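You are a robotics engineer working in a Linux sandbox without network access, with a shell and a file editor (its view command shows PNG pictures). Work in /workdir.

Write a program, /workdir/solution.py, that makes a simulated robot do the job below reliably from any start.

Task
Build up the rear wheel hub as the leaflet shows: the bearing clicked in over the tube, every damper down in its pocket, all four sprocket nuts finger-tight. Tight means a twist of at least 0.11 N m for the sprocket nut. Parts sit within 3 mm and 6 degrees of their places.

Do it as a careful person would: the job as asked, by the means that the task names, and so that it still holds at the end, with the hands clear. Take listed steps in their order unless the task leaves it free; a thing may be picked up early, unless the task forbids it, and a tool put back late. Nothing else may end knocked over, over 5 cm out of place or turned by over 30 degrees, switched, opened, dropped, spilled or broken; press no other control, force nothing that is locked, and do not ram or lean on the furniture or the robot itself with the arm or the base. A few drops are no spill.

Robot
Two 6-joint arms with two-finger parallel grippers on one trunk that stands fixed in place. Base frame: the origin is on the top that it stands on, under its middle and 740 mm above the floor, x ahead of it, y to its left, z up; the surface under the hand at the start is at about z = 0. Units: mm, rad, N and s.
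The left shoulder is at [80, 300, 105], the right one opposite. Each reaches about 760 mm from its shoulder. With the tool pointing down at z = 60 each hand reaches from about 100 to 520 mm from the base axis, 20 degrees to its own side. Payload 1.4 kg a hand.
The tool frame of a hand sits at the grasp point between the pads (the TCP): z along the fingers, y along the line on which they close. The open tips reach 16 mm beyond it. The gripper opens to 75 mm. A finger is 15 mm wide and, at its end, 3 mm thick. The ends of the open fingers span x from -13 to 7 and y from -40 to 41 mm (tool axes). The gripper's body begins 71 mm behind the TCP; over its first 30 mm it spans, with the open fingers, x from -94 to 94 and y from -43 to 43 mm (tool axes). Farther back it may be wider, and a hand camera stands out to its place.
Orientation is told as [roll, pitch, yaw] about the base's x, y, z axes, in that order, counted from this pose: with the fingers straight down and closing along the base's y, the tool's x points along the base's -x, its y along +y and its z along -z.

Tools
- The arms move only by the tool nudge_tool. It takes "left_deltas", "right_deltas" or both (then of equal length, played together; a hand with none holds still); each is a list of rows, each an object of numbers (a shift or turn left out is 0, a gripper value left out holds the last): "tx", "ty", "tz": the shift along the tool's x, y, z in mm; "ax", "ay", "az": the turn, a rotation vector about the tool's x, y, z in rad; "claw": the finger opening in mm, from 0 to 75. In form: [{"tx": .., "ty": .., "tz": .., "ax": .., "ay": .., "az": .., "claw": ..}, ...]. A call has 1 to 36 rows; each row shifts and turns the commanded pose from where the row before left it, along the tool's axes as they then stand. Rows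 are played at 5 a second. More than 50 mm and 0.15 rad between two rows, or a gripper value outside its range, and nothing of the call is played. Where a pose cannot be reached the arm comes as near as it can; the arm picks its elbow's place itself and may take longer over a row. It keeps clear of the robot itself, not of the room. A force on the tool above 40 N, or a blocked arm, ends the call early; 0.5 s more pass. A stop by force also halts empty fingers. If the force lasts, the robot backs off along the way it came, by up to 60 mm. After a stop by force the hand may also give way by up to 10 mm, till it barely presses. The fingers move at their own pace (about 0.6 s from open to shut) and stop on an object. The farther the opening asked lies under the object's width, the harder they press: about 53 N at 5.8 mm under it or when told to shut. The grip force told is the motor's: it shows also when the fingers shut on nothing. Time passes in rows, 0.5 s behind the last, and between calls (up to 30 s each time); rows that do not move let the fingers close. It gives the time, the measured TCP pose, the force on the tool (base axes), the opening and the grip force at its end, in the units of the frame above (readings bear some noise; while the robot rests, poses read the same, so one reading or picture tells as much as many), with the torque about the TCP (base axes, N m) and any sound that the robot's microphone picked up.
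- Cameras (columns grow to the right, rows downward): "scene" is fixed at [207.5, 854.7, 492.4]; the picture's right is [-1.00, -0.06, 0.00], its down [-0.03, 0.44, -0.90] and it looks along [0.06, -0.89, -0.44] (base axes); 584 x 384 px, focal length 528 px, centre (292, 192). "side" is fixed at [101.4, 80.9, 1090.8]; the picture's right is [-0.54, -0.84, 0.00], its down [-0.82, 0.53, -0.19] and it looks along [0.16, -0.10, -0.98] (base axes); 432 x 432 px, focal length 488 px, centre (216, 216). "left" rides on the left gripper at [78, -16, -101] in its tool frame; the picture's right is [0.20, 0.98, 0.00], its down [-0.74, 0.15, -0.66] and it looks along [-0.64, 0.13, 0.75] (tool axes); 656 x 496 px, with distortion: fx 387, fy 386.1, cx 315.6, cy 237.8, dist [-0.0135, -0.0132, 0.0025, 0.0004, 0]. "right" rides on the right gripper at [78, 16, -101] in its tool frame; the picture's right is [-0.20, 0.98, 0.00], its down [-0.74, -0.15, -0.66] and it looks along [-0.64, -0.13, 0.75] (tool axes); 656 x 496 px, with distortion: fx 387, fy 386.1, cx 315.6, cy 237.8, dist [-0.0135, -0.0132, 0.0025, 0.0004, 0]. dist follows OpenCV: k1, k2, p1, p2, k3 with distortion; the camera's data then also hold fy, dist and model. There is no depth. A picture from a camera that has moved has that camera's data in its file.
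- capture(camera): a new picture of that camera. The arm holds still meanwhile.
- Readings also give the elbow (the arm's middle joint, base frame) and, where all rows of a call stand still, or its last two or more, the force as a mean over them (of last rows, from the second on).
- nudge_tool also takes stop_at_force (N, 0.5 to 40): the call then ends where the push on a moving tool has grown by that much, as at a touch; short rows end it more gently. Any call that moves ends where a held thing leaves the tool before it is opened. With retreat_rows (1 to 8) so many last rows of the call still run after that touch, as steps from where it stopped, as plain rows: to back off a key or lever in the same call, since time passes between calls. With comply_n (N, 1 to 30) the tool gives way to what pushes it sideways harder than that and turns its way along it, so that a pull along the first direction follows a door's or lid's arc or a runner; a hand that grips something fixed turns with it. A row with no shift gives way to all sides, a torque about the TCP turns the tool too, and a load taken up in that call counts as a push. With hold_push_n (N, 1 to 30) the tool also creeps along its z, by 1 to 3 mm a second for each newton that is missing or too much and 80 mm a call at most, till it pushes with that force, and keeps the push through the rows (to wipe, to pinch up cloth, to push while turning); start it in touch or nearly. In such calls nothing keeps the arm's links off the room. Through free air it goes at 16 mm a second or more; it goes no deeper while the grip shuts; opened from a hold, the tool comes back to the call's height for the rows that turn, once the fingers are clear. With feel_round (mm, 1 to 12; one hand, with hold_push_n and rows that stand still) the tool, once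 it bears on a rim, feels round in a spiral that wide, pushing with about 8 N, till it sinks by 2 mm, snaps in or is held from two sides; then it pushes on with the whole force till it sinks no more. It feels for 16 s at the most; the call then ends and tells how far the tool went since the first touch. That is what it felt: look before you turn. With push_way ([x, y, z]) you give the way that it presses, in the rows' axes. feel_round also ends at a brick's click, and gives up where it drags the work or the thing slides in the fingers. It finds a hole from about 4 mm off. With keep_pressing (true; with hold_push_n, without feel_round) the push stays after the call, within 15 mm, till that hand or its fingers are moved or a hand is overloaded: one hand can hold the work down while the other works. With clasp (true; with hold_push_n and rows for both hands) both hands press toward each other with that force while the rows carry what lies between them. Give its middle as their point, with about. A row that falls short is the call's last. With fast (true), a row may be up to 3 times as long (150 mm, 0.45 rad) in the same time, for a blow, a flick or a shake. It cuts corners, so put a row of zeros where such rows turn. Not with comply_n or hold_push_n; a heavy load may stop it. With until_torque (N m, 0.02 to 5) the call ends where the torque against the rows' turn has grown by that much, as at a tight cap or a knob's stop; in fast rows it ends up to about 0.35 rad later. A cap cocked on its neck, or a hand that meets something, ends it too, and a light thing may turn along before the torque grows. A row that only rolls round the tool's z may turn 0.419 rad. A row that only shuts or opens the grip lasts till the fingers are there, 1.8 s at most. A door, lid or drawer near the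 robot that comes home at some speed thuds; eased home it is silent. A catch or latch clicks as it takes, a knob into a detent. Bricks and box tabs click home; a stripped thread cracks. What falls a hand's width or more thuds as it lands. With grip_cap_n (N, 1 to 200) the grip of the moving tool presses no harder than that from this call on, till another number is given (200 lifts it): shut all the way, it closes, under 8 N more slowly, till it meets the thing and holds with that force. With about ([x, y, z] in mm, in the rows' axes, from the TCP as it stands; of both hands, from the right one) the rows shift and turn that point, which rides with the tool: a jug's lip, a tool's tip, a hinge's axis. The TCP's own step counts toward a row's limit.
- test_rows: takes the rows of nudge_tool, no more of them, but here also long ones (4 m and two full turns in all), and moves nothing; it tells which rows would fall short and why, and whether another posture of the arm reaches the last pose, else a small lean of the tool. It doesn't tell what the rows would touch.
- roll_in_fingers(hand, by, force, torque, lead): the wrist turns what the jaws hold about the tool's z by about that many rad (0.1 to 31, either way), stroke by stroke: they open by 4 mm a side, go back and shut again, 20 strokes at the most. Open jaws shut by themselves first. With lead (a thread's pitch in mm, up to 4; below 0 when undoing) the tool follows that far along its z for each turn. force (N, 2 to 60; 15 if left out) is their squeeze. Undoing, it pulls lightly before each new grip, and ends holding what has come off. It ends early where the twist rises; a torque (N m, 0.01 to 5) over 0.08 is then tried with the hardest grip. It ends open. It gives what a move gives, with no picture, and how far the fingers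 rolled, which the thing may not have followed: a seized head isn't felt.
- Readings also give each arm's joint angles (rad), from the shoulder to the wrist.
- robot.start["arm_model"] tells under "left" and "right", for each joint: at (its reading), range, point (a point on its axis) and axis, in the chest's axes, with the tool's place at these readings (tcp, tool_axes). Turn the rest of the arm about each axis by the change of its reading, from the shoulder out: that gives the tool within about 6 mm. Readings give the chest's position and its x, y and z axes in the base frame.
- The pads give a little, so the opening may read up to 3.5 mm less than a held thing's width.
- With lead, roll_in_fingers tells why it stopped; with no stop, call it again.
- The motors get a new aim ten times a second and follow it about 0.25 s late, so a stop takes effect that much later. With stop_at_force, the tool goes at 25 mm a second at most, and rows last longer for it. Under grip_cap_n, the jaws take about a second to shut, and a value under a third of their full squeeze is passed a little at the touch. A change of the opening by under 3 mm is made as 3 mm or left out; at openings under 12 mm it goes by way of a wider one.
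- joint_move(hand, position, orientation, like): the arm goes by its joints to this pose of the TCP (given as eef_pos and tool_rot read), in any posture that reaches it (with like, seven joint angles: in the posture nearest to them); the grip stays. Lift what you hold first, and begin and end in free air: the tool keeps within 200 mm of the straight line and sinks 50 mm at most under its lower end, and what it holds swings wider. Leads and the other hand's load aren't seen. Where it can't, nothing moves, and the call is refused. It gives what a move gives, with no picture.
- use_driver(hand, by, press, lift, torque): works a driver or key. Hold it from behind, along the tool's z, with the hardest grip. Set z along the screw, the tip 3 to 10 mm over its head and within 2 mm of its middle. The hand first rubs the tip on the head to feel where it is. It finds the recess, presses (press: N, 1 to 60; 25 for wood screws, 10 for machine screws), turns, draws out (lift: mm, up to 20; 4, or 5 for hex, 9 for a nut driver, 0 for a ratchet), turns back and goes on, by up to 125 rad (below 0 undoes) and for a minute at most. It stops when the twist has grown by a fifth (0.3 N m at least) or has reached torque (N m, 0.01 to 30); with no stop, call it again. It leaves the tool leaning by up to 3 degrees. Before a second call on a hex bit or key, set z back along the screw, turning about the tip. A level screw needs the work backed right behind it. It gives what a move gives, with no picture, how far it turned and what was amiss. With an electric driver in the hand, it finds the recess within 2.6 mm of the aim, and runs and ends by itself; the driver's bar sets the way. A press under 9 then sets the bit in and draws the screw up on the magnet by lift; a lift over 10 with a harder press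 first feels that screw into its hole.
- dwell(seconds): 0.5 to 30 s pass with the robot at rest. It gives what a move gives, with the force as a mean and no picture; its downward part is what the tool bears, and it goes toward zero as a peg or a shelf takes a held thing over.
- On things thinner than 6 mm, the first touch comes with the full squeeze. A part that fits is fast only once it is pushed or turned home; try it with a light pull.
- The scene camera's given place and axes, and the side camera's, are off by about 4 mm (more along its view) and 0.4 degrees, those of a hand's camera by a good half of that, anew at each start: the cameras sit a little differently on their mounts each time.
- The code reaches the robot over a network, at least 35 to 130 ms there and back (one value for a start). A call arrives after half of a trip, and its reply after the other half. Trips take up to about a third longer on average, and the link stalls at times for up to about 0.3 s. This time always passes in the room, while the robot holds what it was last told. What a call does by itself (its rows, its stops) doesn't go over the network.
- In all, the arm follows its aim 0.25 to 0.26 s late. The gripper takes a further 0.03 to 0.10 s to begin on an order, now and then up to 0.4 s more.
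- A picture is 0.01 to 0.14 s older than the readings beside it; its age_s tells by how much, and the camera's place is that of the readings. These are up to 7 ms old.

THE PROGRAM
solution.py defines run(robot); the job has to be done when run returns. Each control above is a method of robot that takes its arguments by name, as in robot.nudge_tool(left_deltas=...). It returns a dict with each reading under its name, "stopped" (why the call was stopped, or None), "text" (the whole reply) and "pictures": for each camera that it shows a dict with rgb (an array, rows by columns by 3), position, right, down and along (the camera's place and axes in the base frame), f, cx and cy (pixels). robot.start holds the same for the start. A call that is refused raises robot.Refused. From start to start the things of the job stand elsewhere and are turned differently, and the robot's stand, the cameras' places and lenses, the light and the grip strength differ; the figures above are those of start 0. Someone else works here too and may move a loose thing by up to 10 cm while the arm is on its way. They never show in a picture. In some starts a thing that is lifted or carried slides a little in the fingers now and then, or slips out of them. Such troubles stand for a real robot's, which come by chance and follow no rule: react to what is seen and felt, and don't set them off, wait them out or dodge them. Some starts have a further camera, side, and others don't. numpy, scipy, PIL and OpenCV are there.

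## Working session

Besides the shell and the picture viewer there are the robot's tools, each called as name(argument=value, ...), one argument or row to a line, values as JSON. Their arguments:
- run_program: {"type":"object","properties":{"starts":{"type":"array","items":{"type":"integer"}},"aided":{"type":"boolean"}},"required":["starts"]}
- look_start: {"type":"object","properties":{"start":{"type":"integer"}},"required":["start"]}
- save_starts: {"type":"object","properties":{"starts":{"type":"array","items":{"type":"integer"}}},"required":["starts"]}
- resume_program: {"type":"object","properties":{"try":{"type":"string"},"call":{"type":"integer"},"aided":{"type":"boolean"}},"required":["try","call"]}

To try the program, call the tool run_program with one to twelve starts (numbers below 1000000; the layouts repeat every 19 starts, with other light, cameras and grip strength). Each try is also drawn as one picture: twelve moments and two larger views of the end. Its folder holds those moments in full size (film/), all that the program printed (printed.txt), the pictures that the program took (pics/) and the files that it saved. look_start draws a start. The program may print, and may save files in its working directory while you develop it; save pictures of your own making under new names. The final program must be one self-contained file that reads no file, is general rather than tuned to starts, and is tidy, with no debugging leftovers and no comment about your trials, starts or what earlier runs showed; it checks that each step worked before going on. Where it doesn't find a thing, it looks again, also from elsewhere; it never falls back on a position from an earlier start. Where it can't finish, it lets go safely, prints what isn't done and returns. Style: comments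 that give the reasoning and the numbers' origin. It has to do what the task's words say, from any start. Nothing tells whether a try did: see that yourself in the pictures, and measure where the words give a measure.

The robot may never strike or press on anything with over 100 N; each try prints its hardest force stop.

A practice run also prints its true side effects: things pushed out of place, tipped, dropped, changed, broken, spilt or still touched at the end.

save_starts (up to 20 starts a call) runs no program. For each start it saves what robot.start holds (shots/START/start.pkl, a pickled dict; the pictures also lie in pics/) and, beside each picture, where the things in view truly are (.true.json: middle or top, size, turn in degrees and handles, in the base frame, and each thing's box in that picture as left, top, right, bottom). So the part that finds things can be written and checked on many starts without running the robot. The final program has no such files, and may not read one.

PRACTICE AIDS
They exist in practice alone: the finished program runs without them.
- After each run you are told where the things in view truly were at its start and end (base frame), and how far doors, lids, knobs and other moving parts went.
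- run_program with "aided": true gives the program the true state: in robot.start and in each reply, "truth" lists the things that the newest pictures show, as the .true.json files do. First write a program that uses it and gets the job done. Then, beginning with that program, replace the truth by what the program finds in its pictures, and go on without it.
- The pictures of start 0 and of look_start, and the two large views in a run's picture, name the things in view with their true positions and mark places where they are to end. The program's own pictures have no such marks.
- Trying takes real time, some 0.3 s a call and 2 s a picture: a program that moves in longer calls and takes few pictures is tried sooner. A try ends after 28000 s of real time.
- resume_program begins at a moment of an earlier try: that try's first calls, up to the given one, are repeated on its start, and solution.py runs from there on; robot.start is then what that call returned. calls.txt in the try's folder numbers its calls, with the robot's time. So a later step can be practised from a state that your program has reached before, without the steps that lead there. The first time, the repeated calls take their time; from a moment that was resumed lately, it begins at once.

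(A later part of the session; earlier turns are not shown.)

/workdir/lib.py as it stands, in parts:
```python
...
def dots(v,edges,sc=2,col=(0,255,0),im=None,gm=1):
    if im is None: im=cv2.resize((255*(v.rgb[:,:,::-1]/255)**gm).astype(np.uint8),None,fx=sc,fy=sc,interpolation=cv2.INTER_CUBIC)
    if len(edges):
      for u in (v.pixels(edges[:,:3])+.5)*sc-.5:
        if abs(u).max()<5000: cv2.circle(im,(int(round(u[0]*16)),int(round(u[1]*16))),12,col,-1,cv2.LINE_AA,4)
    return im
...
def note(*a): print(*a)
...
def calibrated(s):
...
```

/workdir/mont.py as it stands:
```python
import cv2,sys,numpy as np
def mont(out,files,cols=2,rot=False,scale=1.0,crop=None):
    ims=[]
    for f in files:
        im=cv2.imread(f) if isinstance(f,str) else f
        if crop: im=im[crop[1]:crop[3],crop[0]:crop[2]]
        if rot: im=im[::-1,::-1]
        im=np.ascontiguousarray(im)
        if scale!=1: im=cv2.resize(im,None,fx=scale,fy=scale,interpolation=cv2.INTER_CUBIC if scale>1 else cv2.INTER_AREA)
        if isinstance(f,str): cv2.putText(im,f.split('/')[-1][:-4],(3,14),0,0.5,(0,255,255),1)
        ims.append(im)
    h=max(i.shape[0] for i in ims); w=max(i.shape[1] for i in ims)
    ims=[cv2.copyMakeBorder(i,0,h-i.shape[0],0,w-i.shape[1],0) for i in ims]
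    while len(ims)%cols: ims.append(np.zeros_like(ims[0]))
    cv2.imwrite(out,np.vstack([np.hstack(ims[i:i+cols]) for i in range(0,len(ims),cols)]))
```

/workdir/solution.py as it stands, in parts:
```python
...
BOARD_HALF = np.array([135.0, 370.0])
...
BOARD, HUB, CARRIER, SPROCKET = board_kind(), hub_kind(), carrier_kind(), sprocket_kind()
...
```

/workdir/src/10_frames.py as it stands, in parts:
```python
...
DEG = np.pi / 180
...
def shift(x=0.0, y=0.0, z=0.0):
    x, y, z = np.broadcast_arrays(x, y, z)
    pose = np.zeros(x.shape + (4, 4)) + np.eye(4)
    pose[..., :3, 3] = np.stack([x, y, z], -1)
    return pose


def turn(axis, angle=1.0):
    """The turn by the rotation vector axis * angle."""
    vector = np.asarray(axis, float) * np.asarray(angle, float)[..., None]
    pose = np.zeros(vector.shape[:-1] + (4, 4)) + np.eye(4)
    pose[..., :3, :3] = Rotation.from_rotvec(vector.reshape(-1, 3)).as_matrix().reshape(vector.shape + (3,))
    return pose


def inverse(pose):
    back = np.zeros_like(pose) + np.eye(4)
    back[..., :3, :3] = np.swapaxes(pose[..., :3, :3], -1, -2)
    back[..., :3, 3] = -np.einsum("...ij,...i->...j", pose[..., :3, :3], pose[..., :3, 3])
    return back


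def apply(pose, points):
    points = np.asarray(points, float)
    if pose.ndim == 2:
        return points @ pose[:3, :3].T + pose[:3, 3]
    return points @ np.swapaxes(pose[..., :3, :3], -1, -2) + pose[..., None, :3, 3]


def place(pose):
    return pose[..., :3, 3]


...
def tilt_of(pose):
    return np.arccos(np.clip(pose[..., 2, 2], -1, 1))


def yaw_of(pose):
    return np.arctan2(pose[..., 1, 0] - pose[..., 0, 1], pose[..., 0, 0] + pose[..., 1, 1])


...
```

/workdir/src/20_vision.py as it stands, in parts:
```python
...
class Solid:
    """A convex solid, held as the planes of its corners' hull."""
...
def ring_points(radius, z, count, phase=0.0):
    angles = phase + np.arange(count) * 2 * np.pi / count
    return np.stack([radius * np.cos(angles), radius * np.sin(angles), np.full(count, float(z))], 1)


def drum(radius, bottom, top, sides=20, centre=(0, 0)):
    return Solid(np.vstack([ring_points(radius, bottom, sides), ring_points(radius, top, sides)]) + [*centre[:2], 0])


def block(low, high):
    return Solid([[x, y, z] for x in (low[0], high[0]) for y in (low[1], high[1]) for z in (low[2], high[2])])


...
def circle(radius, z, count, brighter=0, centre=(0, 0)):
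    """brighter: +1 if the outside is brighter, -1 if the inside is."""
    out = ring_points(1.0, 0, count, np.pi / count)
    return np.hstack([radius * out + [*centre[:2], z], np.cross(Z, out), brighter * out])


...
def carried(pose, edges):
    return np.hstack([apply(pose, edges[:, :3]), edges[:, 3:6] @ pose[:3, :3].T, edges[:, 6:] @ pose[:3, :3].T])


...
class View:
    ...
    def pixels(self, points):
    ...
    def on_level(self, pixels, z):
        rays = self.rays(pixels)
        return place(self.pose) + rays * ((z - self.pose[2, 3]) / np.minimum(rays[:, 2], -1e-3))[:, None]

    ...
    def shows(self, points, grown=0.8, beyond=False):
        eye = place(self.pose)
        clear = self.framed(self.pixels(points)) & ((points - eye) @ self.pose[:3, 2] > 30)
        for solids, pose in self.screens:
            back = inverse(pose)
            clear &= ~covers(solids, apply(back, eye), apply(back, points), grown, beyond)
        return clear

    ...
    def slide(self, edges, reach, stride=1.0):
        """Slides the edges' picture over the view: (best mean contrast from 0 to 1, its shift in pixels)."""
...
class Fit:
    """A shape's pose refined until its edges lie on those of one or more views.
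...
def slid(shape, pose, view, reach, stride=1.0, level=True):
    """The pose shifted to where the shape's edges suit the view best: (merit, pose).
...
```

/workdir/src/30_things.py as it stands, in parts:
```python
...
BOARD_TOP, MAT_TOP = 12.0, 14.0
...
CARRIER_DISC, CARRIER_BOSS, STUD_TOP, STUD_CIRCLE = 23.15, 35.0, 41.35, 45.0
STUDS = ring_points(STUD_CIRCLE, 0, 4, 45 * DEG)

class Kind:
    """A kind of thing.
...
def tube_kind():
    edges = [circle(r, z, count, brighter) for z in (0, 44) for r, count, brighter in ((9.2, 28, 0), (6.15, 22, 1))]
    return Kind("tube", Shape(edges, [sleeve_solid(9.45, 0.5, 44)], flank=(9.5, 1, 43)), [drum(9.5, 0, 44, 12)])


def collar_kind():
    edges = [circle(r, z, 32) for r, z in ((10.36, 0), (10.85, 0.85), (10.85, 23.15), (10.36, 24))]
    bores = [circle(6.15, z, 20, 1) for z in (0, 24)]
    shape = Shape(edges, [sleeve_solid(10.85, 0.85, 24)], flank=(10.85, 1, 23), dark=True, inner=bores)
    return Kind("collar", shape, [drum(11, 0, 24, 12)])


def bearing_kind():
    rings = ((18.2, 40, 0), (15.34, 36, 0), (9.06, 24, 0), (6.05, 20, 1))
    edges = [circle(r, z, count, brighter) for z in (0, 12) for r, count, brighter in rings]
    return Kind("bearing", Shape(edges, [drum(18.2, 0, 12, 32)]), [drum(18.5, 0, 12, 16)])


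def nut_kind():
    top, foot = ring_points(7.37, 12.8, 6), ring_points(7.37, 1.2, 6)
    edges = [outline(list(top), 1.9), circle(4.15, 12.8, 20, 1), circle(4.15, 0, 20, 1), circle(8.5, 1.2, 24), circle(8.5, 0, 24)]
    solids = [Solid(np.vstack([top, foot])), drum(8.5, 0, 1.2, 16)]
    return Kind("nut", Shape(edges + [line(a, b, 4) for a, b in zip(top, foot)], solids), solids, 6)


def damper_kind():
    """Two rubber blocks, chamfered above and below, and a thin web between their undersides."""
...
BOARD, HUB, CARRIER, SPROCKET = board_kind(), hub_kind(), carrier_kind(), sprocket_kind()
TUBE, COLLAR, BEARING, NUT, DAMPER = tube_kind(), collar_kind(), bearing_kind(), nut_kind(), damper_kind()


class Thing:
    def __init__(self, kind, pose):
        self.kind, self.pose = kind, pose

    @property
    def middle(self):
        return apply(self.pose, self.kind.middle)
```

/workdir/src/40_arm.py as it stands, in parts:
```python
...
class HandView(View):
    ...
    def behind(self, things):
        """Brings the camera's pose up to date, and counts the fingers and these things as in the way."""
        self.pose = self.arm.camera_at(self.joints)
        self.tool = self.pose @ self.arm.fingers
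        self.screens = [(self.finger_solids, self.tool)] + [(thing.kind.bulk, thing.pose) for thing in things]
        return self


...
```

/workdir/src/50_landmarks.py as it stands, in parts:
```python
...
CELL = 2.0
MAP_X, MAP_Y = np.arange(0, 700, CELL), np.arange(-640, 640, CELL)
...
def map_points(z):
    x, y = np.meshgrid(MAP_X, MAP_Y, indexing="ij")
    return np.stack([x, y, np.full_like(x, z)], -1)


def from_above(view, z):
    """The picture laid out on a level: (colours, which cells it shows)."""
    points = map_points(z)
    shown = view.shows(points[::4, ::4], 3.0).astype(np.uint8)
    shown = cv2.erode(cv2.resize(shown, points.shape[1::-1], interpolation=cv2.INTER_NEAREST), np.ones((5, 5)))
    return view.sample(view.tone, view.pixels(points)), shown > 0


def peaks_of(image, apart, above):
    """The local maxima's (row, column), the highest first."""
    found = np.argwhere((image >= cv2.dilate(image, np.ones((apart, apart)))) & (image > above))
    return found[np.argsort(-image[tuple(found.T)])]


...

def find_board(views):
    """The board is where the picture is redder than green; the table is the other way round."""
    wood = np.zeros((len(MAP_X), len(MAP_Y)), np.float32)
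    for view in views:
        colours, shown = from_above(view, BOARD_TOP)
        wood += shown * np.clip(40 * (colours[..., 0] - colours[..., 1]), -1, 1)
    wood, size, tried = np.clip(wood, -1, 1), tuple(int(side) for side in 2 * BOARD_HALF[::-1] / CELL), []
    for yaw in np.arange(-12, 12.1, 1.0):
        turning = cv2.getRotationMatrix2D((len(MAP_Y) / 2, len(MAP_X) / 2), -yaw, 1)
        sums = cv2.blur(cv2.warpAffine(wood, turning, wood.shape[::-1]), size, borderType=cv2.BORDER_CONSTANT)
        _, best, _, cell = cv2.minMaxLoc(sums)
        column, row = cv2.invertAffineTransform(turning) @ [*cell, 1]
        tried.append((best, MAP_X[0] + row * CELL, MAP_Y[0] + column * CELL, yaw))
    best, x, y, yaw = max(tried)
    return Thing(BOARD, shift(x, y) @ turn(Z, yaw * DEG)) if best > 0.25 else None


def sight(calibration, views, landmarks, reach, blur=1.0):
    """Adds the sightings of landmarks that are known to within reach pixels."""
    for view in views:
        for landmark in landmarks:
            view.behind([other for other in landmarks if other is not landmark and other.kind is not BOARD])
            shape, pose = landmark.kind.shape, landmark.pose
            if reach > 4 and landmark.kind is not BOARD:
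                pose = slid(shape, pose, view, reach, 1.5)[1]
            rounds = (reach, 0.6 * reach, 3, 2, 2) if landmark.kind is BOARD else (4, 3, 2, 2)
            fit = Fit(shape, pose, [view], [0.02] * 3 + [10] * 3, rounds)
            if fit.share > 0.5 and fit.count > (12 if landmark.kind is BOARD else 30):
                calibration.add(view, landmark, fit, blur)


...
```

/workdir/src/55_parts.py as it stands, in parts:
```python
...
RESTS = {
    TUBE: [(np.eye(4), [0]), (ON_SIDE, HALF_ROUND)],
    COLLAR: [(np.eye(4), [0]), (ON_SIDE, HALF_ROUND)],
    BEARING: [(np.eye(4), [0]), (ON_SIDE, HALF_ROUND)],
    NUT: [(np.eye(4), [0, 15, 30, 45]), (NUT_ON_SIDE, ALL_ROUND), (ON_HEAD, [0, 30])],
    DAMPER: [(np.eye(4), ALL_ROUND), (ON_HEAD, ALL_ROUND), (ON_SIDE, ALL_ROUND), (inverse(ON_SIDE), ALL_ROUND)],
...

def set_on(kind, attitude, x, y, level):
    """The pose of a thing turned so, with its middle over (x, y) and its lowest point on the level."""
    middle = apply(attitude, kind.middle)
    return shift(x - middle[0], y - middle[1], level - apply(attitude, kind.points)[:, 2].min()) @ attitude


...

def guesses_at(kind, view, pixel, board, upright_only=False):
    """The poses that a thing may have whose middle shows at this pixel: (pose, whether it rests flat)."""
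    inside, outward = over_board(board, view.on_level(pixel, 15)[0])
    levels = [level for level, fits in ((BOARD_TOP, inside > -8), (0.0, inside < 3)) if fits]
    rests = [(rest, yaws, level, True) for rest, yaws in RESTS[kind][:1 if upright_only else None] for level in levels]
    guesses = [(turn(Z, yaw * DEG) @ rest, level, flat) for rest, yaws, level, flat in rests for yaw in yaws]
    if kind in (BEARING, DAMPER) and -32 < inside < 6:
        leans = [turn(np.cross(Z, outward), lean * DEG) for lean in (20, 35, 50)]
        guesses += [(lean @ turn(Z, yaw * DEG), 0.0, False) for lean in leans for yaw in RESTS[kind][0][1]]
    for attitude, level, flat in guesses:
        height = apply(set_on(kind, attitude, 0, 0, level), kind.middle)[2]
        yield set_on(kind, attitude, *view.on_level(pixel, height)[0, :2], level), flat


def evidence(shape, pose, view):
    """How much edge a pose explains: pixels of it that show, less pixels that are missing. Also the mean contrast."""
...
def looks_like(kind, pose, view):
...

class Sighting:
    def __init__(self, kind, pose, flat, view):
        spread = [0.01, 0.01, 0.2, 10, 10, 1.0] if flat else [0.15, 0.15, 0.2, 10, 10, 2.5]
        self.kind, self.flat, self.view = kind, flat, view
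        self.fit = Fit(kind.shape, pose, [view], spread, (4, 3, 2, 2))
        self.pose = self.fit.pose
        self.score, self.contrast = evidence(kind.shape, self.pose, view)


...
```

View /workdir/v/b.png

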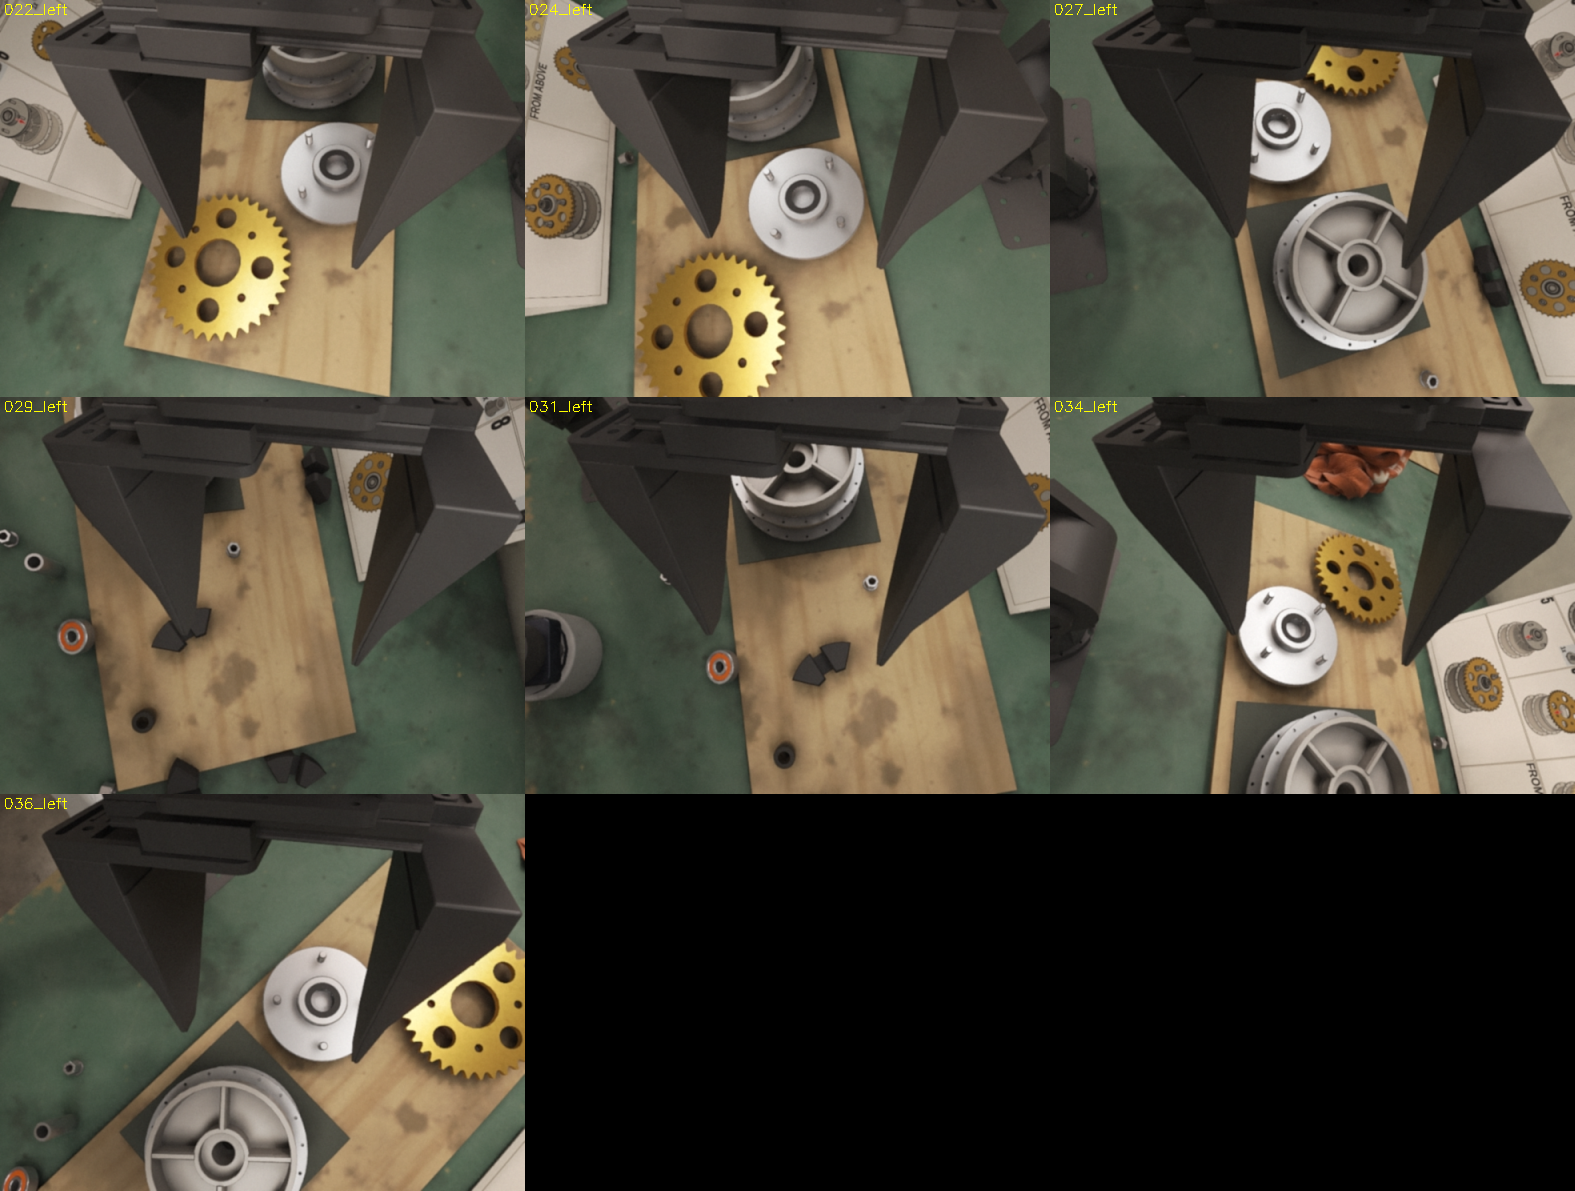

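```bash
cd /workdir && cat > t4.py <<'E'
from lib import *
import sys
ims=[]
for s in sys.argv[1:]:
    arms,views,L,T,W=calibrated(s); board=L[BOARD]
    local=apply(inverse(board.pose),map_points(0))
    onb=(np.abs(local[...,:2])<BOARD_HALF-10).all(-1)
    acc=np.zeros(onb.shape); n=np.zeros(onb.shape)
    for v in views:
        c,sh=from_above(v,0)
        if (sh&onb).sum()<300: continue
        b=np.median(c[sh&onb][:,2])
        acc+=sh*np.clip((c[...,2]/b-1.1)*8,-1,1); n+=sh
    ims.append(cv2.cvtColor((128+127*np.clip(acc,-1,1)).astype(np.uint8)[::-1,::-1].copy(),cv2.COLOR_GRAY2BGR))
mont('v/a.png',ims,cols=2)
E
python3 t4.py 23 29 35 34 27 37; grep -h -o '"name": "hub leaflet"[^}]*' shots/{4,10,18}/pics/*.true.json | sort -u
```

```text
"name": "hub leaflet", "centre": [619.0, -135.0, 133.0], "size": [420.0, 193.0, 265.0], "yaw": -87.0, "tilt": 0, "foot_top_z": [0.0, 265.0], "box": [-32, 171, 36, 329]
"name": "hub leaflet", "centre": [619.0, -135.0, 133.0], "size": [420.0, 193.0, 265.0], "yaw": -87.0, "tilt": 0, "foot_top_z": [0.0, 265.0], "box": [114, 99, 242, 230]
"name": "hub leaflet", "centre": [619.0, -135.0, 133.0], "size": [420.0, 193.0, 265.0], "yaw": -87.0, "tilt": 0, "foot_top_z": [0.0, 265.0], "box": [134, 75, 316, 251]
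"name": "hub leaflet", "centre": [619.0, -135.0, 133.0], "size": [420.0, 193.0, 265.0], "yaw": -87.0, "tilt": 0, "foot_top_z": [0.0, 265.0], "box": [288, 177, 664, 508]
"name": "hub leaflet", "centre": [623.0, 179.0, 133.0], "size": [420.0, 193.0, 265.0], "yaw": -90.0, "tilt": 0, "foot_top_z": [0.0, 265.0], "box": [-32, 174, 377, 508]
"name": "hub leaflet", "centre": [623.0, 179.0, 133.0], "size": [420.0, 193.0, 265.0], "yaw": -90.0, "tilt": 0, "foot_top_z": [0.0, 265.0], "box": [2, 72, 234, 265]
"name": "hub leaflet", "centre": [623.0, 179.0, 133.0], "size": [420.0, 193.0, 265.0], "yaw": -90.0, "tilt": 0, "foot_top_z": [0.0, 265.0], "box": [243, 0, 432, 216]
"name": "hub leaflet", "centre": [623.0, 179.0, 133.0], "size": [420.0, 193.0, 265.0], "yaw": -90.0, "tilt": 0, "foot_top_z": [0.0, 265.0], "box": [630, 265, 664, 329]
"name": "hub leaflet", "centre": [625.0, 60.0, 133.0], "size": [420.0, 193.0, 265.0], "yaw": -90.0, "tilt": 0, "foot_top_z": [0.0, 265.0], "box": [-32, 178, 257, 508]
"name": "hub leaflet", "centre": [625.0, 60.0, 133.0], "size": [420.0, 193.0, 265.0], "yaw": -90.0, "tilt": 0, "foot_top_z": [0.0, 265.0], "box": [40, 116, 203, 276]
"name": "hub leaflet", "centre": [625.0, 60.0, 133.0], "size": [420.0, 193.0, 265.0], "yaw": -90.0, "tilt": 0, "foot_top_z": [0.0, 265.0], "box": [531, 185, 664, 506]
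"name": "hub leaflet", "centre": [625.0, 60.0, 133.0], "size": [420.0, 193.0, 265.0], "yaw": -90.0, "tilt": 0, "foot_top_z": [0.0, 265.0], "box": [55, 17, 258, 149]
```

View /workdir/v/a.png

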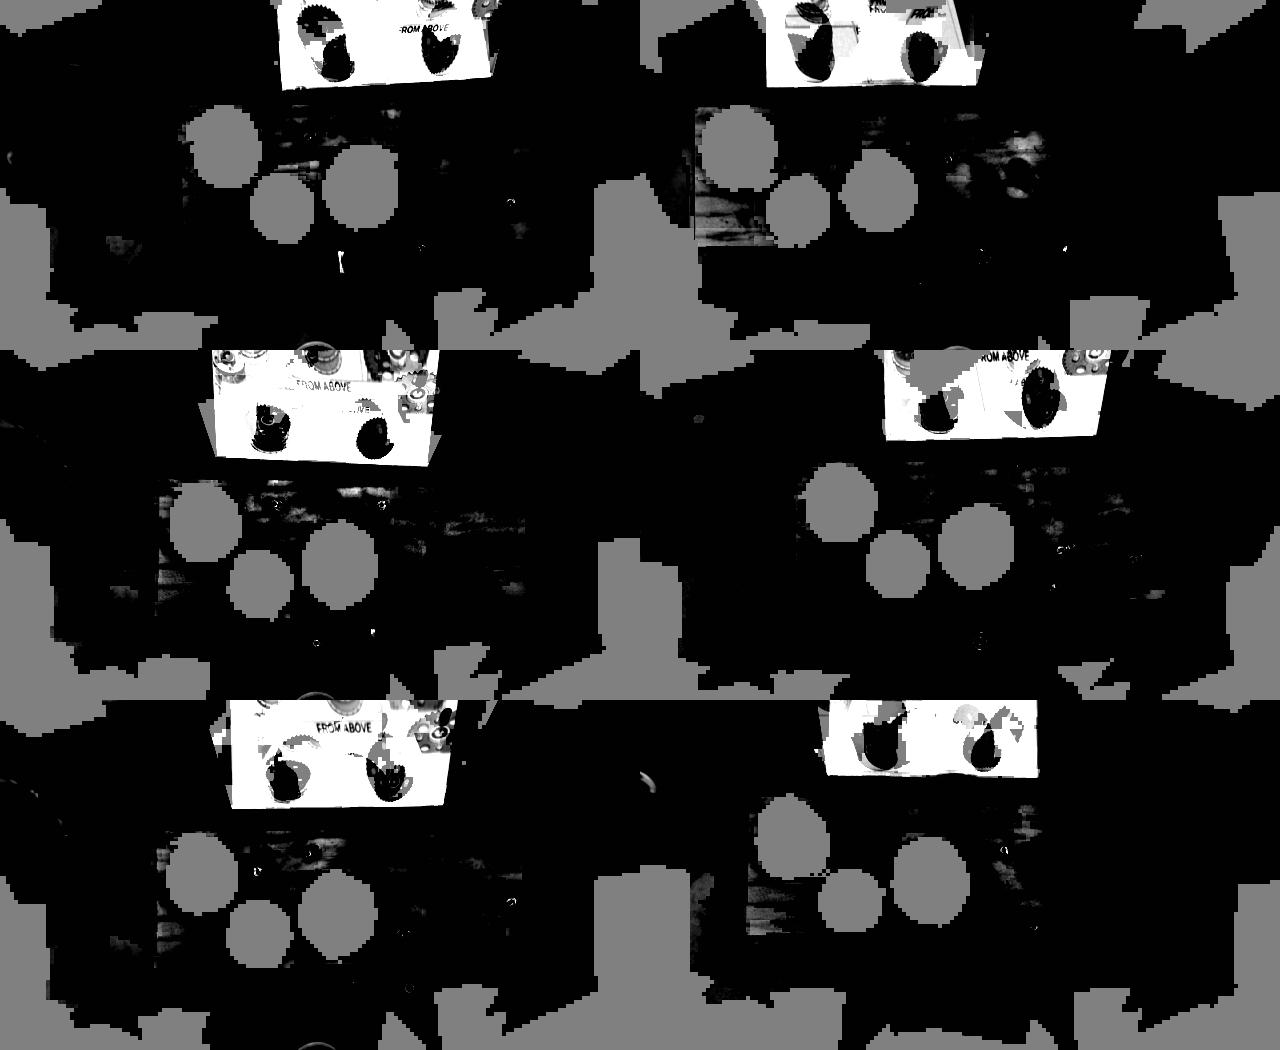

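```bash
cd /workdir && python3 - <<'E'
import re
p='src/50_landmarks.py'; s=open(p).read()
a=s.index('def find_board'); b=s.index('def sight(')
s=s[:a]+'''def best_rectangle(votes, depth, width):
    """Where a rectangle that lies about square to the base covers the most votes: (their mean, its pose)."""
    tried = []
    for yaw in np.arange(-12, 12.1, 0.5):
        turning = cv2.getRotationMatrix2D((len(MAP_Y) / 2, len(MAP_X) / 2), -yaw, 1)
        turned = cv2.warpAffine(votes.astype(np.float32), turning, votes.shape[::-1])
        _, best, _, cell = cv2.minMaxLoc(cv2.blur(turned, (int(width / CELL), int(depth / CELL)), borderType=cv2.BORDER_CONSTANT))
        column, row = cv2.invertAffineTransform(turning) @ [*cell, 1]
        tried.append((best, MAP_X[0] + row * CELL, MAP_Y[0] + column * CELL, yaw))
    best, x, y, yaw = max(tried)
    return best, shift(x, y) @ turn(Z, yaw * DEG)


def find_board(views):
    """The board is where the picture is redder than green; the table is the other way round."""
    maps = [from_above(view, BOARD_TOP) for view in views]
    wood = sum(shown * np.clip(40 * (colours[..., 0] - colours[..., 1]), -1, 1) for colours, shown in maps)
    share, pose = best_rectangle(np.clip(wood, -1, 1), *2 * BOARD_HALF)
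    return Thing(BOARD, pose) if share > 0.25 else None


def beyond_board(board, points):
    """How far points lie outside the board's edges; below zero they are over it."""
    return (np.abs(apply(inverse(board.pose), points)[..., :2]) - BOARD_HALF).max(-1)


def find_leaflet(views, board):
    """Paper holds more blue than wood and table do. The leaflet's foot is where a strip of it begins."""
    outside, paper = beyond_board(board, map_points(0)), np.zeros((len(MAP_X), len(MAP_Y)))
    for view in views:
        colours, shown = from_above(view, 0)
        wood = colours[shown & (outside < -10), 2]
        if len(wood) > 300:
            paper += shown * np.clip(8 * (colours[..., 2] / np.median(wood) - 1.1), -1, 1)
    paper = np.clip(paper, -1, 1)
    share, pose = best_rectangle((paper - np.roll(paper, 7, 0)) / 2 * (outside > 0), 7 * CELL, 2 * LEAFLET_HALF)
    return Thing(LEAFLET, pose @ shift(-3.5 * CELL)) if share > 0.3 else None


'''+s[b:]
open(p,'w').write(s)
p='src/30_things.py'; s=open(p).read()
s=s.replace('''STUDS = ring_points''','''LEAFLET_HALF, MAT_HALF = 210.0, 85.0
STUDS = ring_points''')
s=s.replace('''TUBE, COLLAR, BEARING, NUT, DAMPER = tube_kind(), collar_kind(), bearing_kind(), nut_kind(), damper_kind()
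''','''TUBE, COLLAR, BEARING, NUT, DAMPER = tube_kind(), collar_kind(), bearing_kind(), nut_kind(), damper_kind()
LEAFLET = Kind("leaflet", None, [Solid([[x, y, z] for x, z in ((0, 0), (193, 265), (193, 0)) for y in (-LEAFLET_HALF, LEAFLET_HALF)])])
''')
open(p,'w').write(s)
E
cat > t4.py <<'E'
from lib import *
import sys
ims=[]
for s in sys.argv[1:]:
    arms,views,L,T,W=calibrated(s); board=L[BOARD]
    lf=find_leaflet(views,board); P=inverse(W)@lf.pose
    print(s,int(s)%19,place(P)+[96.5,0,0],yaw_of(P)/DEG,place(W),yaw_of(W)/DEG)
    if s=='29':
        for k in (11,13,6,9):
            v=views[k]; im=None
            for c,r,zs in (((0,0),50,(0,40,80)),((0,0),20,(100,200)),((60,300),45,(0,60,120)),((60,-300),45,(0,60,120))):
                for z in zs: im=dots(v,carried(W,circle(r,z,40,centre=c)),1,im=im,gm=.6)
            ims.append(im)
mont('v/a.png',ims,cols=2,rot=True)
E
python3 t4.py 23 29 35 34 27 37 24 25 26 31
```

```text
23 4 [ 625.28 -137.96    0.  ] 2.7657033224790752 [ 0.96 -2.    0.  ] 0.7342966775209245
29 10 [629.98 179.34   0.  ] 0.18903637606764287 [-5.04 -4.68  0.  ] 0.31096362393235716
35 16 [571.61  -1.77   0.  ] -2.4007291630423855 [-0.23 -2.86  0.  ] -0.09927083695761427
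34 15 [632.83 -66.71   0.  ] 1.3352785155636757 [-13.8    1.66   0.  ] 0.1647214844363242
27 8 [578.51 -39.04   0.  ] 0.12016699935518761 [ 1.09 -4.04  0.  ] 0.8798330006448123
37 18 [631.92  62.79   0.  ] 0.5168112771122316 [11.04 -1.96  0.  ] -0.5168112771122316
24 5 [631.6   12.49   0.  ] -0.11503398050920083 [-4.09 -0.48  0.  ] -0.38496601949079917
25 6 [632.1   71.21   0.  ] 0.48189682778894055 [ 4.76 -0.68  0.  ] -1.4818968277889404
26 7 [630.2 -12.1   0. ] 2.2317802165143417 [-6.04  3.55  0.  ] -0.7317802165143417
31 12 [626.69  48.41   0.  ] -1.2329242562646 [-0.03  2.19  0.  ] 1.2329242562646
```

View /workdir/v/a.png

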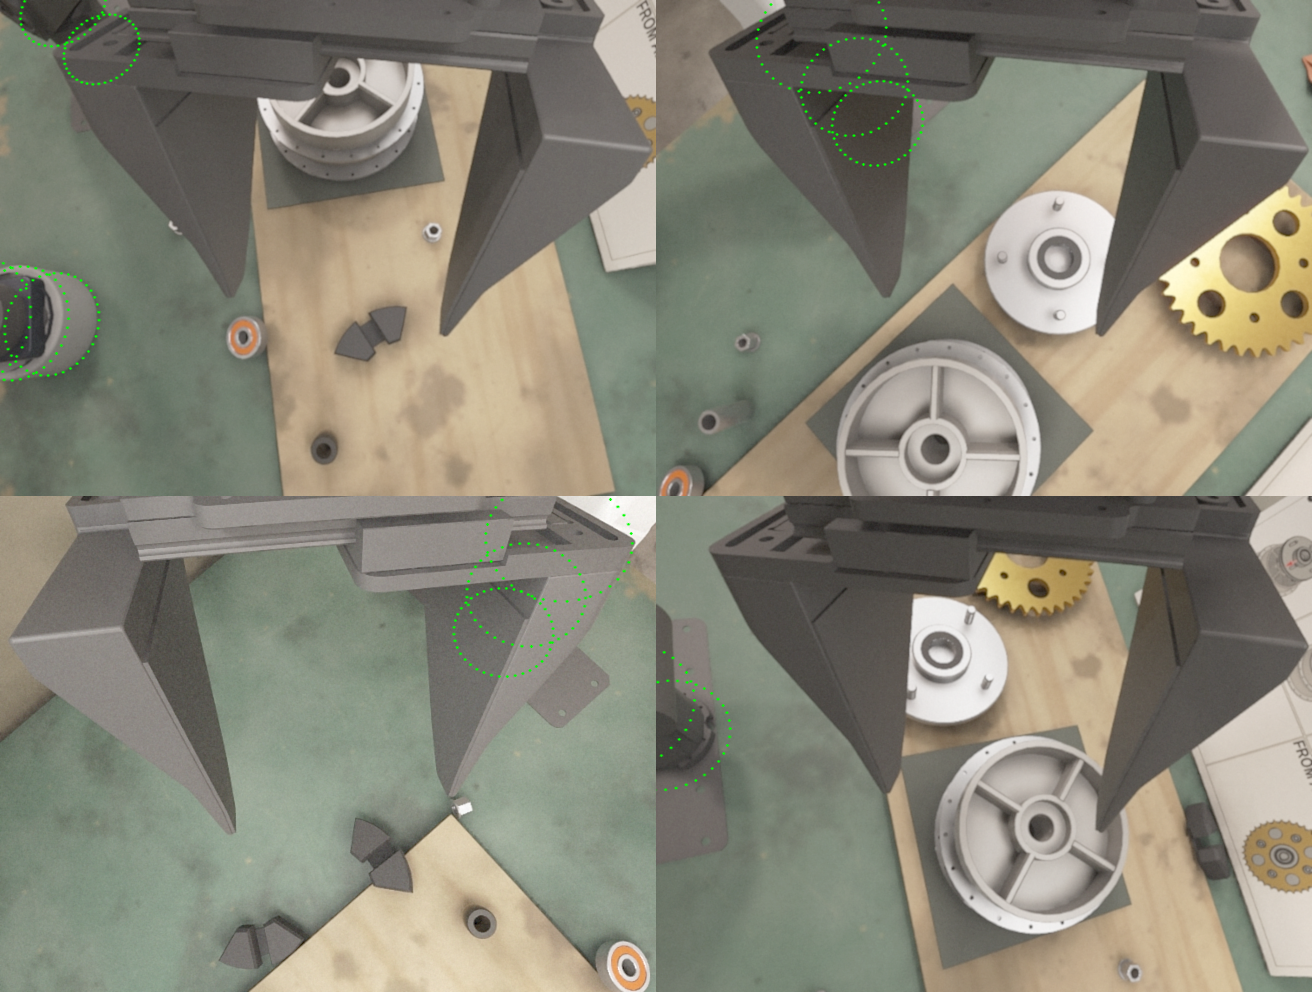

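```bash
cd /workdir && sed -i 's/pose @ shift(-3.5 \* CELL))/pose @ shift(-7 * CELL))/' src/50_landmarks.py && python3 - <<'E'
p='src/30_things.py'; s=open(p).read()
s=s.replace('''

class Thing:''','''# The robot's post and the feet of its arms, with 10 mm to spare: the calibration may shift the frame by that much.
STAND = Kind("stand", None, [drum(60, 0, 75), drum(40, 0, 700, 12)] + [drum(58, 0, 150, 12, (60, y)) for y in (-300, 300)]
             + [block([10, y - 112, 0], [110, y + 112, 8]) for y in (-300, 300)])


class Thing:''')
s=s.replace('''        self.kind, self.pose = kind, pose
''','''        self.kind, self.pose = kind, pose
        self.flat, self.views = True, []  # whether it rests on a level, and the views that show it where it is
''')
open(p,'w').write(s)
p='src/55_parts.py'; s=open(p).read()
a=s.index('class Sighting')
s=s[:a]+'''def resting_spread(flat):
    return [0.01, 0.01, 0.2, 10, 10, 1.0] if flat else [0.15, 0.15, 0.2, 10, 10, 2.5]


class Sighting(Thing):
    """A guess, fitted to some views and weighed. The first view is the one in which it was spotted."""

    def __init__(self, kind, pose, flat, views):
        super().__init__(kind, Fit(kind.shape, pose, views, resting_spread(flat), (4, 3, 2, 2)).pose)
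        self.flat, self.views = flat, views
        scores, contrasts = zip(*(evidence(kind.shape, self.pose, view) for view in views))
        self.score, self.contrast = np.mean(scores), np.mean([contrast for contrast in contrasts if contrast] or [0])
        # The score counts pixels; as millimetres of edge it can be held against the part's size.
        scale = np.mean([view.focal[0] / np.linalg.norm(self.middle - place(view.pose)) for view in views])
        self.sure = self.contrast > 0.55 and self.score > LEAST_EDGE[kind] * scale and looks_like(kind, self.pose, views[0])


def clear_views(views, point, radius):
    """The views that show all around a point, the nearest and steepest first."""
    ring = np.vstack([point + ring_points(radius, 0, 8), point])
    clear = [view for view in views if view.shows(ring).all()]
    return sorted(clear, key=lambda view: np.linalg.norm(place(view.pose) - point) ** 2 / (view.pose[2, 3] - point[2]))


def part_at(view, pixel, kinds, board, others=(), rare=False):
    """The likeliest part at a pixel, or None. Other views have their say where they show the place."""
    scale = view.focal[0] / np.linalg.norm(view.on_level(pixel, 15)[0] - place(view.pose))
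    sightings = []
    for kind in kinds:
        reach = (20 if kind is DAMPER else 11 if kind in (TUBE, BEARING) else 7) * scale
        slides = []
        for pose, flat in guesses_at(kind, view, pixel, board, rare):
            pose = slid(kind.shape, pose, view, reach, max(1.5, reach / 9))[1]
            pose = slid(kind.shape, pose, view, 2, 1)[1]
            slides.append((evidence(kind.shape, pose, view)[0], pose, flat))
        slides.sort(key=lambda slide: -slide[0])
        sightings += [Sighting(kind, pose, flat, [view]) for _, pose, flat in slides[:5]]
    sightings = sorted((one for one in sightings if looks_like(one.kind, one.pose, view)), key=lambda one: -one.score)[:6]
    if not sightings:
        return None
    more = clear_views([other for other in others if other is not view], sightings[0].middle, 14)[:2]
    if more:
        sightings = [Sighting(one.kind, one.pose, one.flat, [view] + more) for one in sightings]
    note("   at", view.on_level(pixel, 15)[0], len(more), [(o.kind.name, int(tilt_of(o.pose) / DEG), int(o.score), round(o.contrast, 2), o.sure) for o in sorted(sightings, key=lambda one: -one.score)[:3]])
    return max((one for one in sightings if one.sure), key=lambda one: one.score, default=None)


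def odd_spots(view, board, mat):
    """Where the picture stands out from the board, the mat or the table: (how much, point, how much darker)."""
    colours, shown = from_above(view, BOARD_TOP)
    points, logs = map_points(BOARD_TOP), np.log(np.maximum(colours, 0.1))
    parts = np.stack([logs.mean(2), 3 * (logs[..., 0] - logs[..., 1]), 3 * (logs[..., 1] - logs[..., 2])], -1).astype(np.float32)
    off_board = beyond_board(board, points)
    off_mat = np.abs(apply(inverse(mat), points)[..., :2]).max(-1) - MAT_HALF
    odd = np.zeros_like(parts)
    for ground in ((off_board < -1.5) & (off_mat > 3), off_mat < -3, (off_board > 1.5) & (off_board < 190)):
        weight = ground & shown
        if weight.sum() > 200:
            usual = np.median(parts[weight], axis=0)
            plain = (weight & (np.linalg.norm(parts - usual, axis=2) < 0.3)).astype(np.float32)[..., None]
            smooth = cv2.blur(parts * plain, (31, 31)) + 0.02 * usual
            odd[weight] = (parts - smooth / (cv2.blur(plain, (31, 31))[..., None] + 0.02))[weight]
    size = cv2.GaussianBlur(np.linalg.norm(odd, axis=2), (0, 0), 2.0)
    darkness = cv2.GaussianBlur(-odd[..., 0], (0, 0), 2.0)
    return [(size[tuple(cell)], points[tuple(cell)], darkness[tuple(cell)]) for cell in peaks_of(size, 9, 0.2)]


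def find_parts(views, board, mat, known, missing):
    """Tries the odd spots of these views, the plainest first, until a part for each of the missing kinds is found."""
    missing, found, spots = list(missing), [], []
    for view in views:
        for size, point, darkness in odd_spots(view.behind(known), board, mat):
            room = view.shows(point + ring_points(28, 0, 8)).mean()
            spots.append((min(size, 0.6) * room ** 2 / np.linalg.norm(place(view.pose) - point), view, point, darkness))
    spots.sort(key=lambda spot: -spot[0])
    for rare in (False, True):
        tried = []
        for _, view, point, darkness in spots:
            kinds = [kind for kind in RESTS if kind in missing and (darkness > 0.2 or not kind.shape.dark)]
            if not kinds or sum(np.linalg.norm(point - other) < 18 for other in tried) > 1:
                continue
            if not view.shows(point[None], 6.0, beyond=True)[0]:
                continue
            tried.append(point)
            part = part_at(view, view.pixels(point), kinds, board, views, rare)
            if part:
                found.append(part)
                missing.remove(part.kind)
                for other in views:
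                    other.behind(known + found)
    return found
'''
s=s.replace('''def guesses_at(kind, view, pixel, board, upright_only=False):
    """The poses that a thing may have whose middle shows at this pixel: (pose, whether it rests flat)."""''','''def guesses_at(kind, view, pixel, board, rare):
    """The poses that a thing may have whose middle shows at this pixel: (pose, whether it rests flat)."""''')
s=s.replace('''    rests = [(rest, yaws, level, True) for rest, yaws in RESTS[kind][:1 if upright_only else None] for level in levels]
    guesses = [(turn(Z, yaw * DEG) @ rest, level, flat) for rest, yaws, level, flat in rests for yaw in yaws]
''','''    rests = RESTS[kind][:1] if kind in (BEARING, DAMPER) and not rare else RESTS[kind]
    guesses = [(turn(Z, yaw * DEG) @ rest, level, True) for rest, yaws in rests for yaw in yaws for level in levels]
''')
s=s.replace('''

def set_on(''','''LEAST_EDGE = {TUBE: 10, COLLAR: 12, BEARING: 20, NUT: 5, DAMPER: 18}  # mm; about a third of what a clear view gives


def set_on(''',1)
open(p,'w').write(s)
E
cat > t5.py <<'E'
from lib import *
import sys
for s in sys.argv[1:]:
    arms,views,L,T,W=calibrated(s); board=L[BOARD]; t=time.time()
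    known=[L[HUB],L[CARRIER],L[SPROCKET],find_leaflet(views,board),Thing(STAND,np.eye(4))]
    F=find_parts(views,board,L[HUB].pose,known,[TUBE,BEARING,COLLAR]+[DAMPER,NUT]*4)
    print('==',s,int(s)%19,len(F),round(time.time()-t),'s')
    for f in F:
        name,p,tr=min(T,key=lambda x:np.linalg.norm(x[1]-f.middle))
        print('  ',f.kind.name,f.middle.round(),'tilt',int(tilt_of(f.pose)/DEG),'| true',name,tr['tilt'],'err %.1f'%np.linalg.norm(p-f.middle),'views',len(f.views),'s %d c %.2f'%(f.score,f.contrast),'' if name==f.kind.name and np.linalg.norm(p-f.middle)<4 else 'BAD')
E
(python3 t5.py 29 23 24 25 26 > v/o1.txt 2>&1 & python3 t5.py 37 35 34 27 31 > v/o2.txt 2>&1; wait); head -60 v/o1.txt; grep -h -E '==|BAD' v/o1.txt v/o2.txt
```

```text
   at [ 257.34 -140.22   15.  ] 2 [('collar', 0, 61, np.float64(0.84), np.True_), ('nut', 179, 18, np.float64(0.61), np.True_), ('nut', 179, 15, np.float64(0.58), np.True_)]
   at [ 277.15 -201.63   15.  ] 2 [('damper', 0, 32, np.float64(0.51), np.False_), ('tube', 90, 16, np.float64(0.5), np.False_), ('tube', 90, 13, np.float64(0.49), np.False_)]
   at [307.91 -55.98  15.  ] 1 [('damper', 0, 107, np.float64(0.81), np.True_), ('damper', 0, 107, np.float64(0.81), np.True_), ('damper', 0, 47, np.float64(0.58), np.True_)]
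   at [ 279.13 -229.37   15.  ] 2 [('damper', 15, 80, np.float64(0.66), np.True_), ('damper', 0, 39, np.float64(0.52), np.False_), ('damper', 15, 20, np.float64(0.46), np.False_)]
   at [188.94 -55.98  15.  ] 2 [('bearing', 20, 79, np.float64(0.71), np.True_), ('bearing', 22, 75, np.float64(0.7), np.True_), ('bearing', 0, 47, np.float64(0.6), np.True_)]
   at [ 401.95 -239.27   15.  ] 2 [('damper', 2, 88, np.float64(0.73), np.True_), ('damper', 0, 88, np.float64(0.73), np.True_), ('damper', 0, 22, np.float64(0.49), np.False_)]
   at [373.77  25.25  15.  ] 2 [('nut', 0, 21, np.float64(0.75), np.True_), ('nut', 0, 20, np.float64(0.75), np.True_), ('nut', 0, 20, np.float64(0.75), np.True_)]
   at [ 199.89 -211.54   15.  ] 0 [('nut', 100, 14, np.float64(0.6), np.True_), ('nut', 99, 13, np.float64(0.59), np.True_), ('nut', 99, 13, np.float64(0.57), np.True_)]
   at [170.87  28.28  15.  ] 2 [('tube', 0, 37, np.float64(0.66), np.True_), ('nut', 179, -3, np.float64(0.37), np.False_), ('nut', 179, -4, np.float64(0.37), np.False_)]
   at [486.56 109.64  15.  ] 2 [('damper', 20, 64, np.float64(0.64), np.True_), ('damper', 36, 64, np.float64(0.65), np.True_), ('damper', 28, 63, np.float64(0.64), np.True_)]
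   at [135.18  71.9   15.  ] 1 [('nut', 0, 20, np.float64(0.66), np.True_), ('nut', 0, 20, np.float64(0.66), np.True_), ('nut', 0, 16, np.float64(0.62), np.True_)]
   at [496.48 204.83  15.  ] 2 [('nut', 100, 11, np.float64(0.59), np.True_), ('nut', 99, 11, np.float64(0.58), np.True_), ('nut', 99, 11, np.float64(0.57), np.True_)]
== 29 10 11 27 s
   collar [ 253. -142.   26.] tilt 0 | true collar 0 err 1.9 views 3 s 61 c 0.84 
   damper [305. -57.  24.] tilt 0 | true damper 0 err 1.6 views 2 s 107 c 0.81 
   damper [ 279. -226.   19.] tilt 15 | true damper 16 err 0.8 views 3 s 80 c 0.66 
   bearing [194. -45.  13.] tilt 20 | true bearing 21 err 0.9 views 3 s 79 c 0.71 
   damper [ 401. -235.   10.] tilt 2 | true damper 0 err 1.3 views 3 s 88 c 0.73 
   nut [373.  24.  17.] tilt 0 | true nut 0 err 1.9 views 3 s 21 c 0.75 
   nut [ 202. -210.    7.] tilt 100 | true nut 97 err 2.6 views 1 s 14 c 0.60 
   tube [177.  31.  21.] tilt 0 | true tube 0 err 1.3 views 3 s 37 c 0.66 
   damper [492. 105.  17.] tilt 20 | true damper 36 err 2.3 views 3 s 64 c 0.64 
   nut [134.  73.   6.] tilt 0 | true nut 0 err 1.6 views 2 s 20 c 0.66 
   nut [501. 207.   8.] tilt 100 | true nut 101 err 1.6 views 3 s 11 c 0.59 
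   at [301.83 462.    15.  ] 2 [('bearing', 0, -11, np.float64(0.37), np.False_)]
   at [309.5  461.57  15.  ] 2 [('bearing', 0, -17, np.float64(0.34), np.False_)]
   at [331.56 434.25  15.  ] 2 [('bearing', 0, -16, np.float64(0.32), np.False_)]
   at [343.19 390.23  15.  ] 2 [('bearing', 0, -6, np.float64(0.37), np.False_)]
   at [351.11 419.95  15.  ] 2 [('bearing', 0, -19, np.float64(0.31), np.False_)]
   at [349.4 418.4  15. ] 2 [('bearing', 0, -19, np.float64(0.31), np.False_)]
   at [361.02 451.66  15.  ] 2 [('bearing', 0, -19, np.float64(0.32), np.False_)]
   at [341.47 390.65  15.  ] 2 [('bearing', 0, -10, np.float64(0.35), np.False_)]
   at [375.16 446.14  15.  ] 2 [('bearing', 0, -15, np.float64(0.33), np.False_)]
   at [374.89 392.21  15.  ] 2 [('bearing', 0, -20, np.float64(0.3), np.False_)]
   at [365.25 394.61  15.  ] 2 [('bearing', 0, -8, np.float64(0.36), np.False_)]
   at [386.78 461.57  15.  ] 2 [('bearing', 0, -22, np.float64(0.28), np.False_)]
   at [396.69 427.88  15.  ] 2 [('bearing', 0, -25, np.float64(0.27), np.False_)]
   at [414.8 462.   15. ] 2 [('bearing', 0, -22, np.float64(0.3), np.False_)]
   at [ 236.28 -352.92   15.  ] 1 [('collar', 0, 58, np.float64(0.91), np.True_), ('tube', 89, 16, np.float64(0.53), np.False_), ('collar', 89, 16, np.float64(0.56), np.True_)]
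   at [455.   -77.84  15.  ] 2 [('damper', 0, 116, np.float64(0.86), np.True_), ('damper', 0, 116, np.float64(0.86), np.True_), ('damper', 0, 60, np.float64(0.64), np.True_)]
   at [472.28 434.25  15.  ] 2 [('bearing', 0, -31, np.float64(0.27), np.False_)]
   at [ 201.88 -203.56   15.  ] 2 [('nut', 0, 34, np.float64(0.83), np.True_), ('nut', 0, 34, np.float64(0.83), np.True_), ('nut', 0, 34, np.float64(0.82), np.True_)]
   at [ 425.26 -196.83   15.  ] 2 [('damper', 0, 48, np.float64(0.58), np.True_), ('damper', 0, 42, np.float64(0.57), np.True_), ('damper', 0, 40, np.float64(0.56), np.True_)]
   at [468.03 398.16  15.  ] 2 [('bearing', 0, -55, np.float64(0.16), np.False_)]
   at [ 460.19 -386.25   15.  ] 2 [('tube', 90, 17, np.float64(0.55), np.False_), ('tube', 90, 17, np.float64(0.54), np.False_), ('damper', 0, 15, np.float64(0.47), np.False_)]
   at [ 113.5  -109.49   15.  ] 2 [('bearing', 0, 79, np.float64(0.71), np.True_)]
   at [421.29  19.32  15.  ] 2 [('nut', 0, 21, np.float64(0.74), np.True_), ('nut', 0, 21, np.float64(0.74), np.True_), ('nut', 0, 21, np.float64(0.74), np.True_)]
   at [ 456.5  -477.84   15.  ] 2 [('damper', 23, 59, np.float64(0.68), np.True_), ('damper', 24, 58, np.float64(0.67), np.True_), ('damper', 0, 39, np.float64(0.59), np.True_)]
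   at [ 497.84 -384.27   15.  ] 2 [('damper', 1, 107, np.float64(0.85), np.True_), ('damper', 0, 107, np.float64(0.85), np.True_), ('damper', 1, 98, np.float64(0.83), np.True_)]
   at [541.65 467.95  15.  ] 1 [('nut', 99, -2, np.float64(0.34), np.False_), ('nut', 100, -4, np.float64(0.3), np.False_), ('tube', 89, -5, np.float64(0.33), np.False_)]
   at [541.65 428.31  15.  ] 1 [('nut', 99, 0, np.float64(0.41), np.False_), ('nut', 100, -2, np.float64(0.37), np.False_), ('nut', 99, -3, np.float64(0.36), np.False_)]
   at [ 291.71 -384.27   15.  ] 2 [('nut', 0, 27, np.float64(0.84), np.True_), ('nut', 0, 27, np.float64(0.84), np.True_), ('nut', 0, 27, np.float64(0.84), np.True_)]
   at [194.8  -44.06  15.  ] 2 [('tube', 89, 30, np.float64(0.6), np.True_), ('nut', 99, 10, np.float64(0.55), np.False_), ('nut', 0, 6, np.float64(0.49), np.False_)]
   at [ 215.23 -292.78   15.  ] 2 [('nut', 99, 4, np.float64(0.48), np.False_), ('nut', 100, 1, np.float64(0.41), np.False_), ('nut', 99, -1, np.float64(0.36), np.False_)]
   at [278.05 287.59  15.  ] 2 [('nut', 99, 0, np.float64(0.4), np.False_), ('nut', 100, -5, np.float64(0.31), np.False_), ('nut', 100, -6, np.float64(0.29), np.False_)]
   at [ 215.23 -314.56   15.  ] 2 [('nut', 99, 2, np.float64(0.43), np.False_), ('nut', 99, 2, np.float64(0.43), np.False_), ('nut', 99, 2, np.float64(0.43), np.False_)]
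   at [305.79 287.59  15.  ] 2 [('nut', 99, 1, np.float64(0.42), np.False_), ('nut', 100, -3, np.float64(0.34), np.False_), ('nut', 99, -3, np.float64(0.34), np.False_)]
   at [343.45 287.59  15.  ] 2 [('nut', 100, -4, np.float64(0.32), np.False_), ('nut', 100, -5, np.float64(0.32), np.False_), ('nut', 99, -8, np.float64(0.28), np.False_)]
   at [460.1  289.17  15.  ] 2 [('nut', 100, -3, np.float64(0.34), np.False_), ('nut', 100, -5, np.float64(0.32), np.False_), ('nut', 99, -5, np.float64(0.31), np.False_)]
   at [313.46 287.18  15.  ] 2 [('nut', 99, 1, np.float64(0.42), np.False_), ('nut', 99, 1, np.float64(0.42), np.False_), ('nut', 99, -1, np.float64(0.38), np.False_)]
== 29 10 11 27 s
== 23 4 10 86 s
   tube [192. -44.   9.] tilt 89 | true tube 90 err 11.7 views 3 s 30 c 0.60 BAD
== 24 5 11 34 s
== 25 6 11 28 s
   damper [ 406. -214.   23.] tilt 0 | true damper 0 err 5.4 views 3 s 40 c 0.56 BAD
== 26 7 11 23 s
   tube [ 185. -159.   11.] tilt 89 | true tube 90 err 8.1 views 3 s 33 c 0.62 BAD
== 37 18 11 35 s
== 35 16 11 40 s
== 34 15 10 102 s
== 27 8 11 27 s
   damper [ 242. -411.   22.] tilt 0 | true damper 19 err 4.0 views 1 s 49 c 0.59 BAD
== 31 12 11 21 s
   nut [ 382. -300.   19.] tilt 99 | true damper 0 err 24.2 views 1 s 14 c 0.67 BAD
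```

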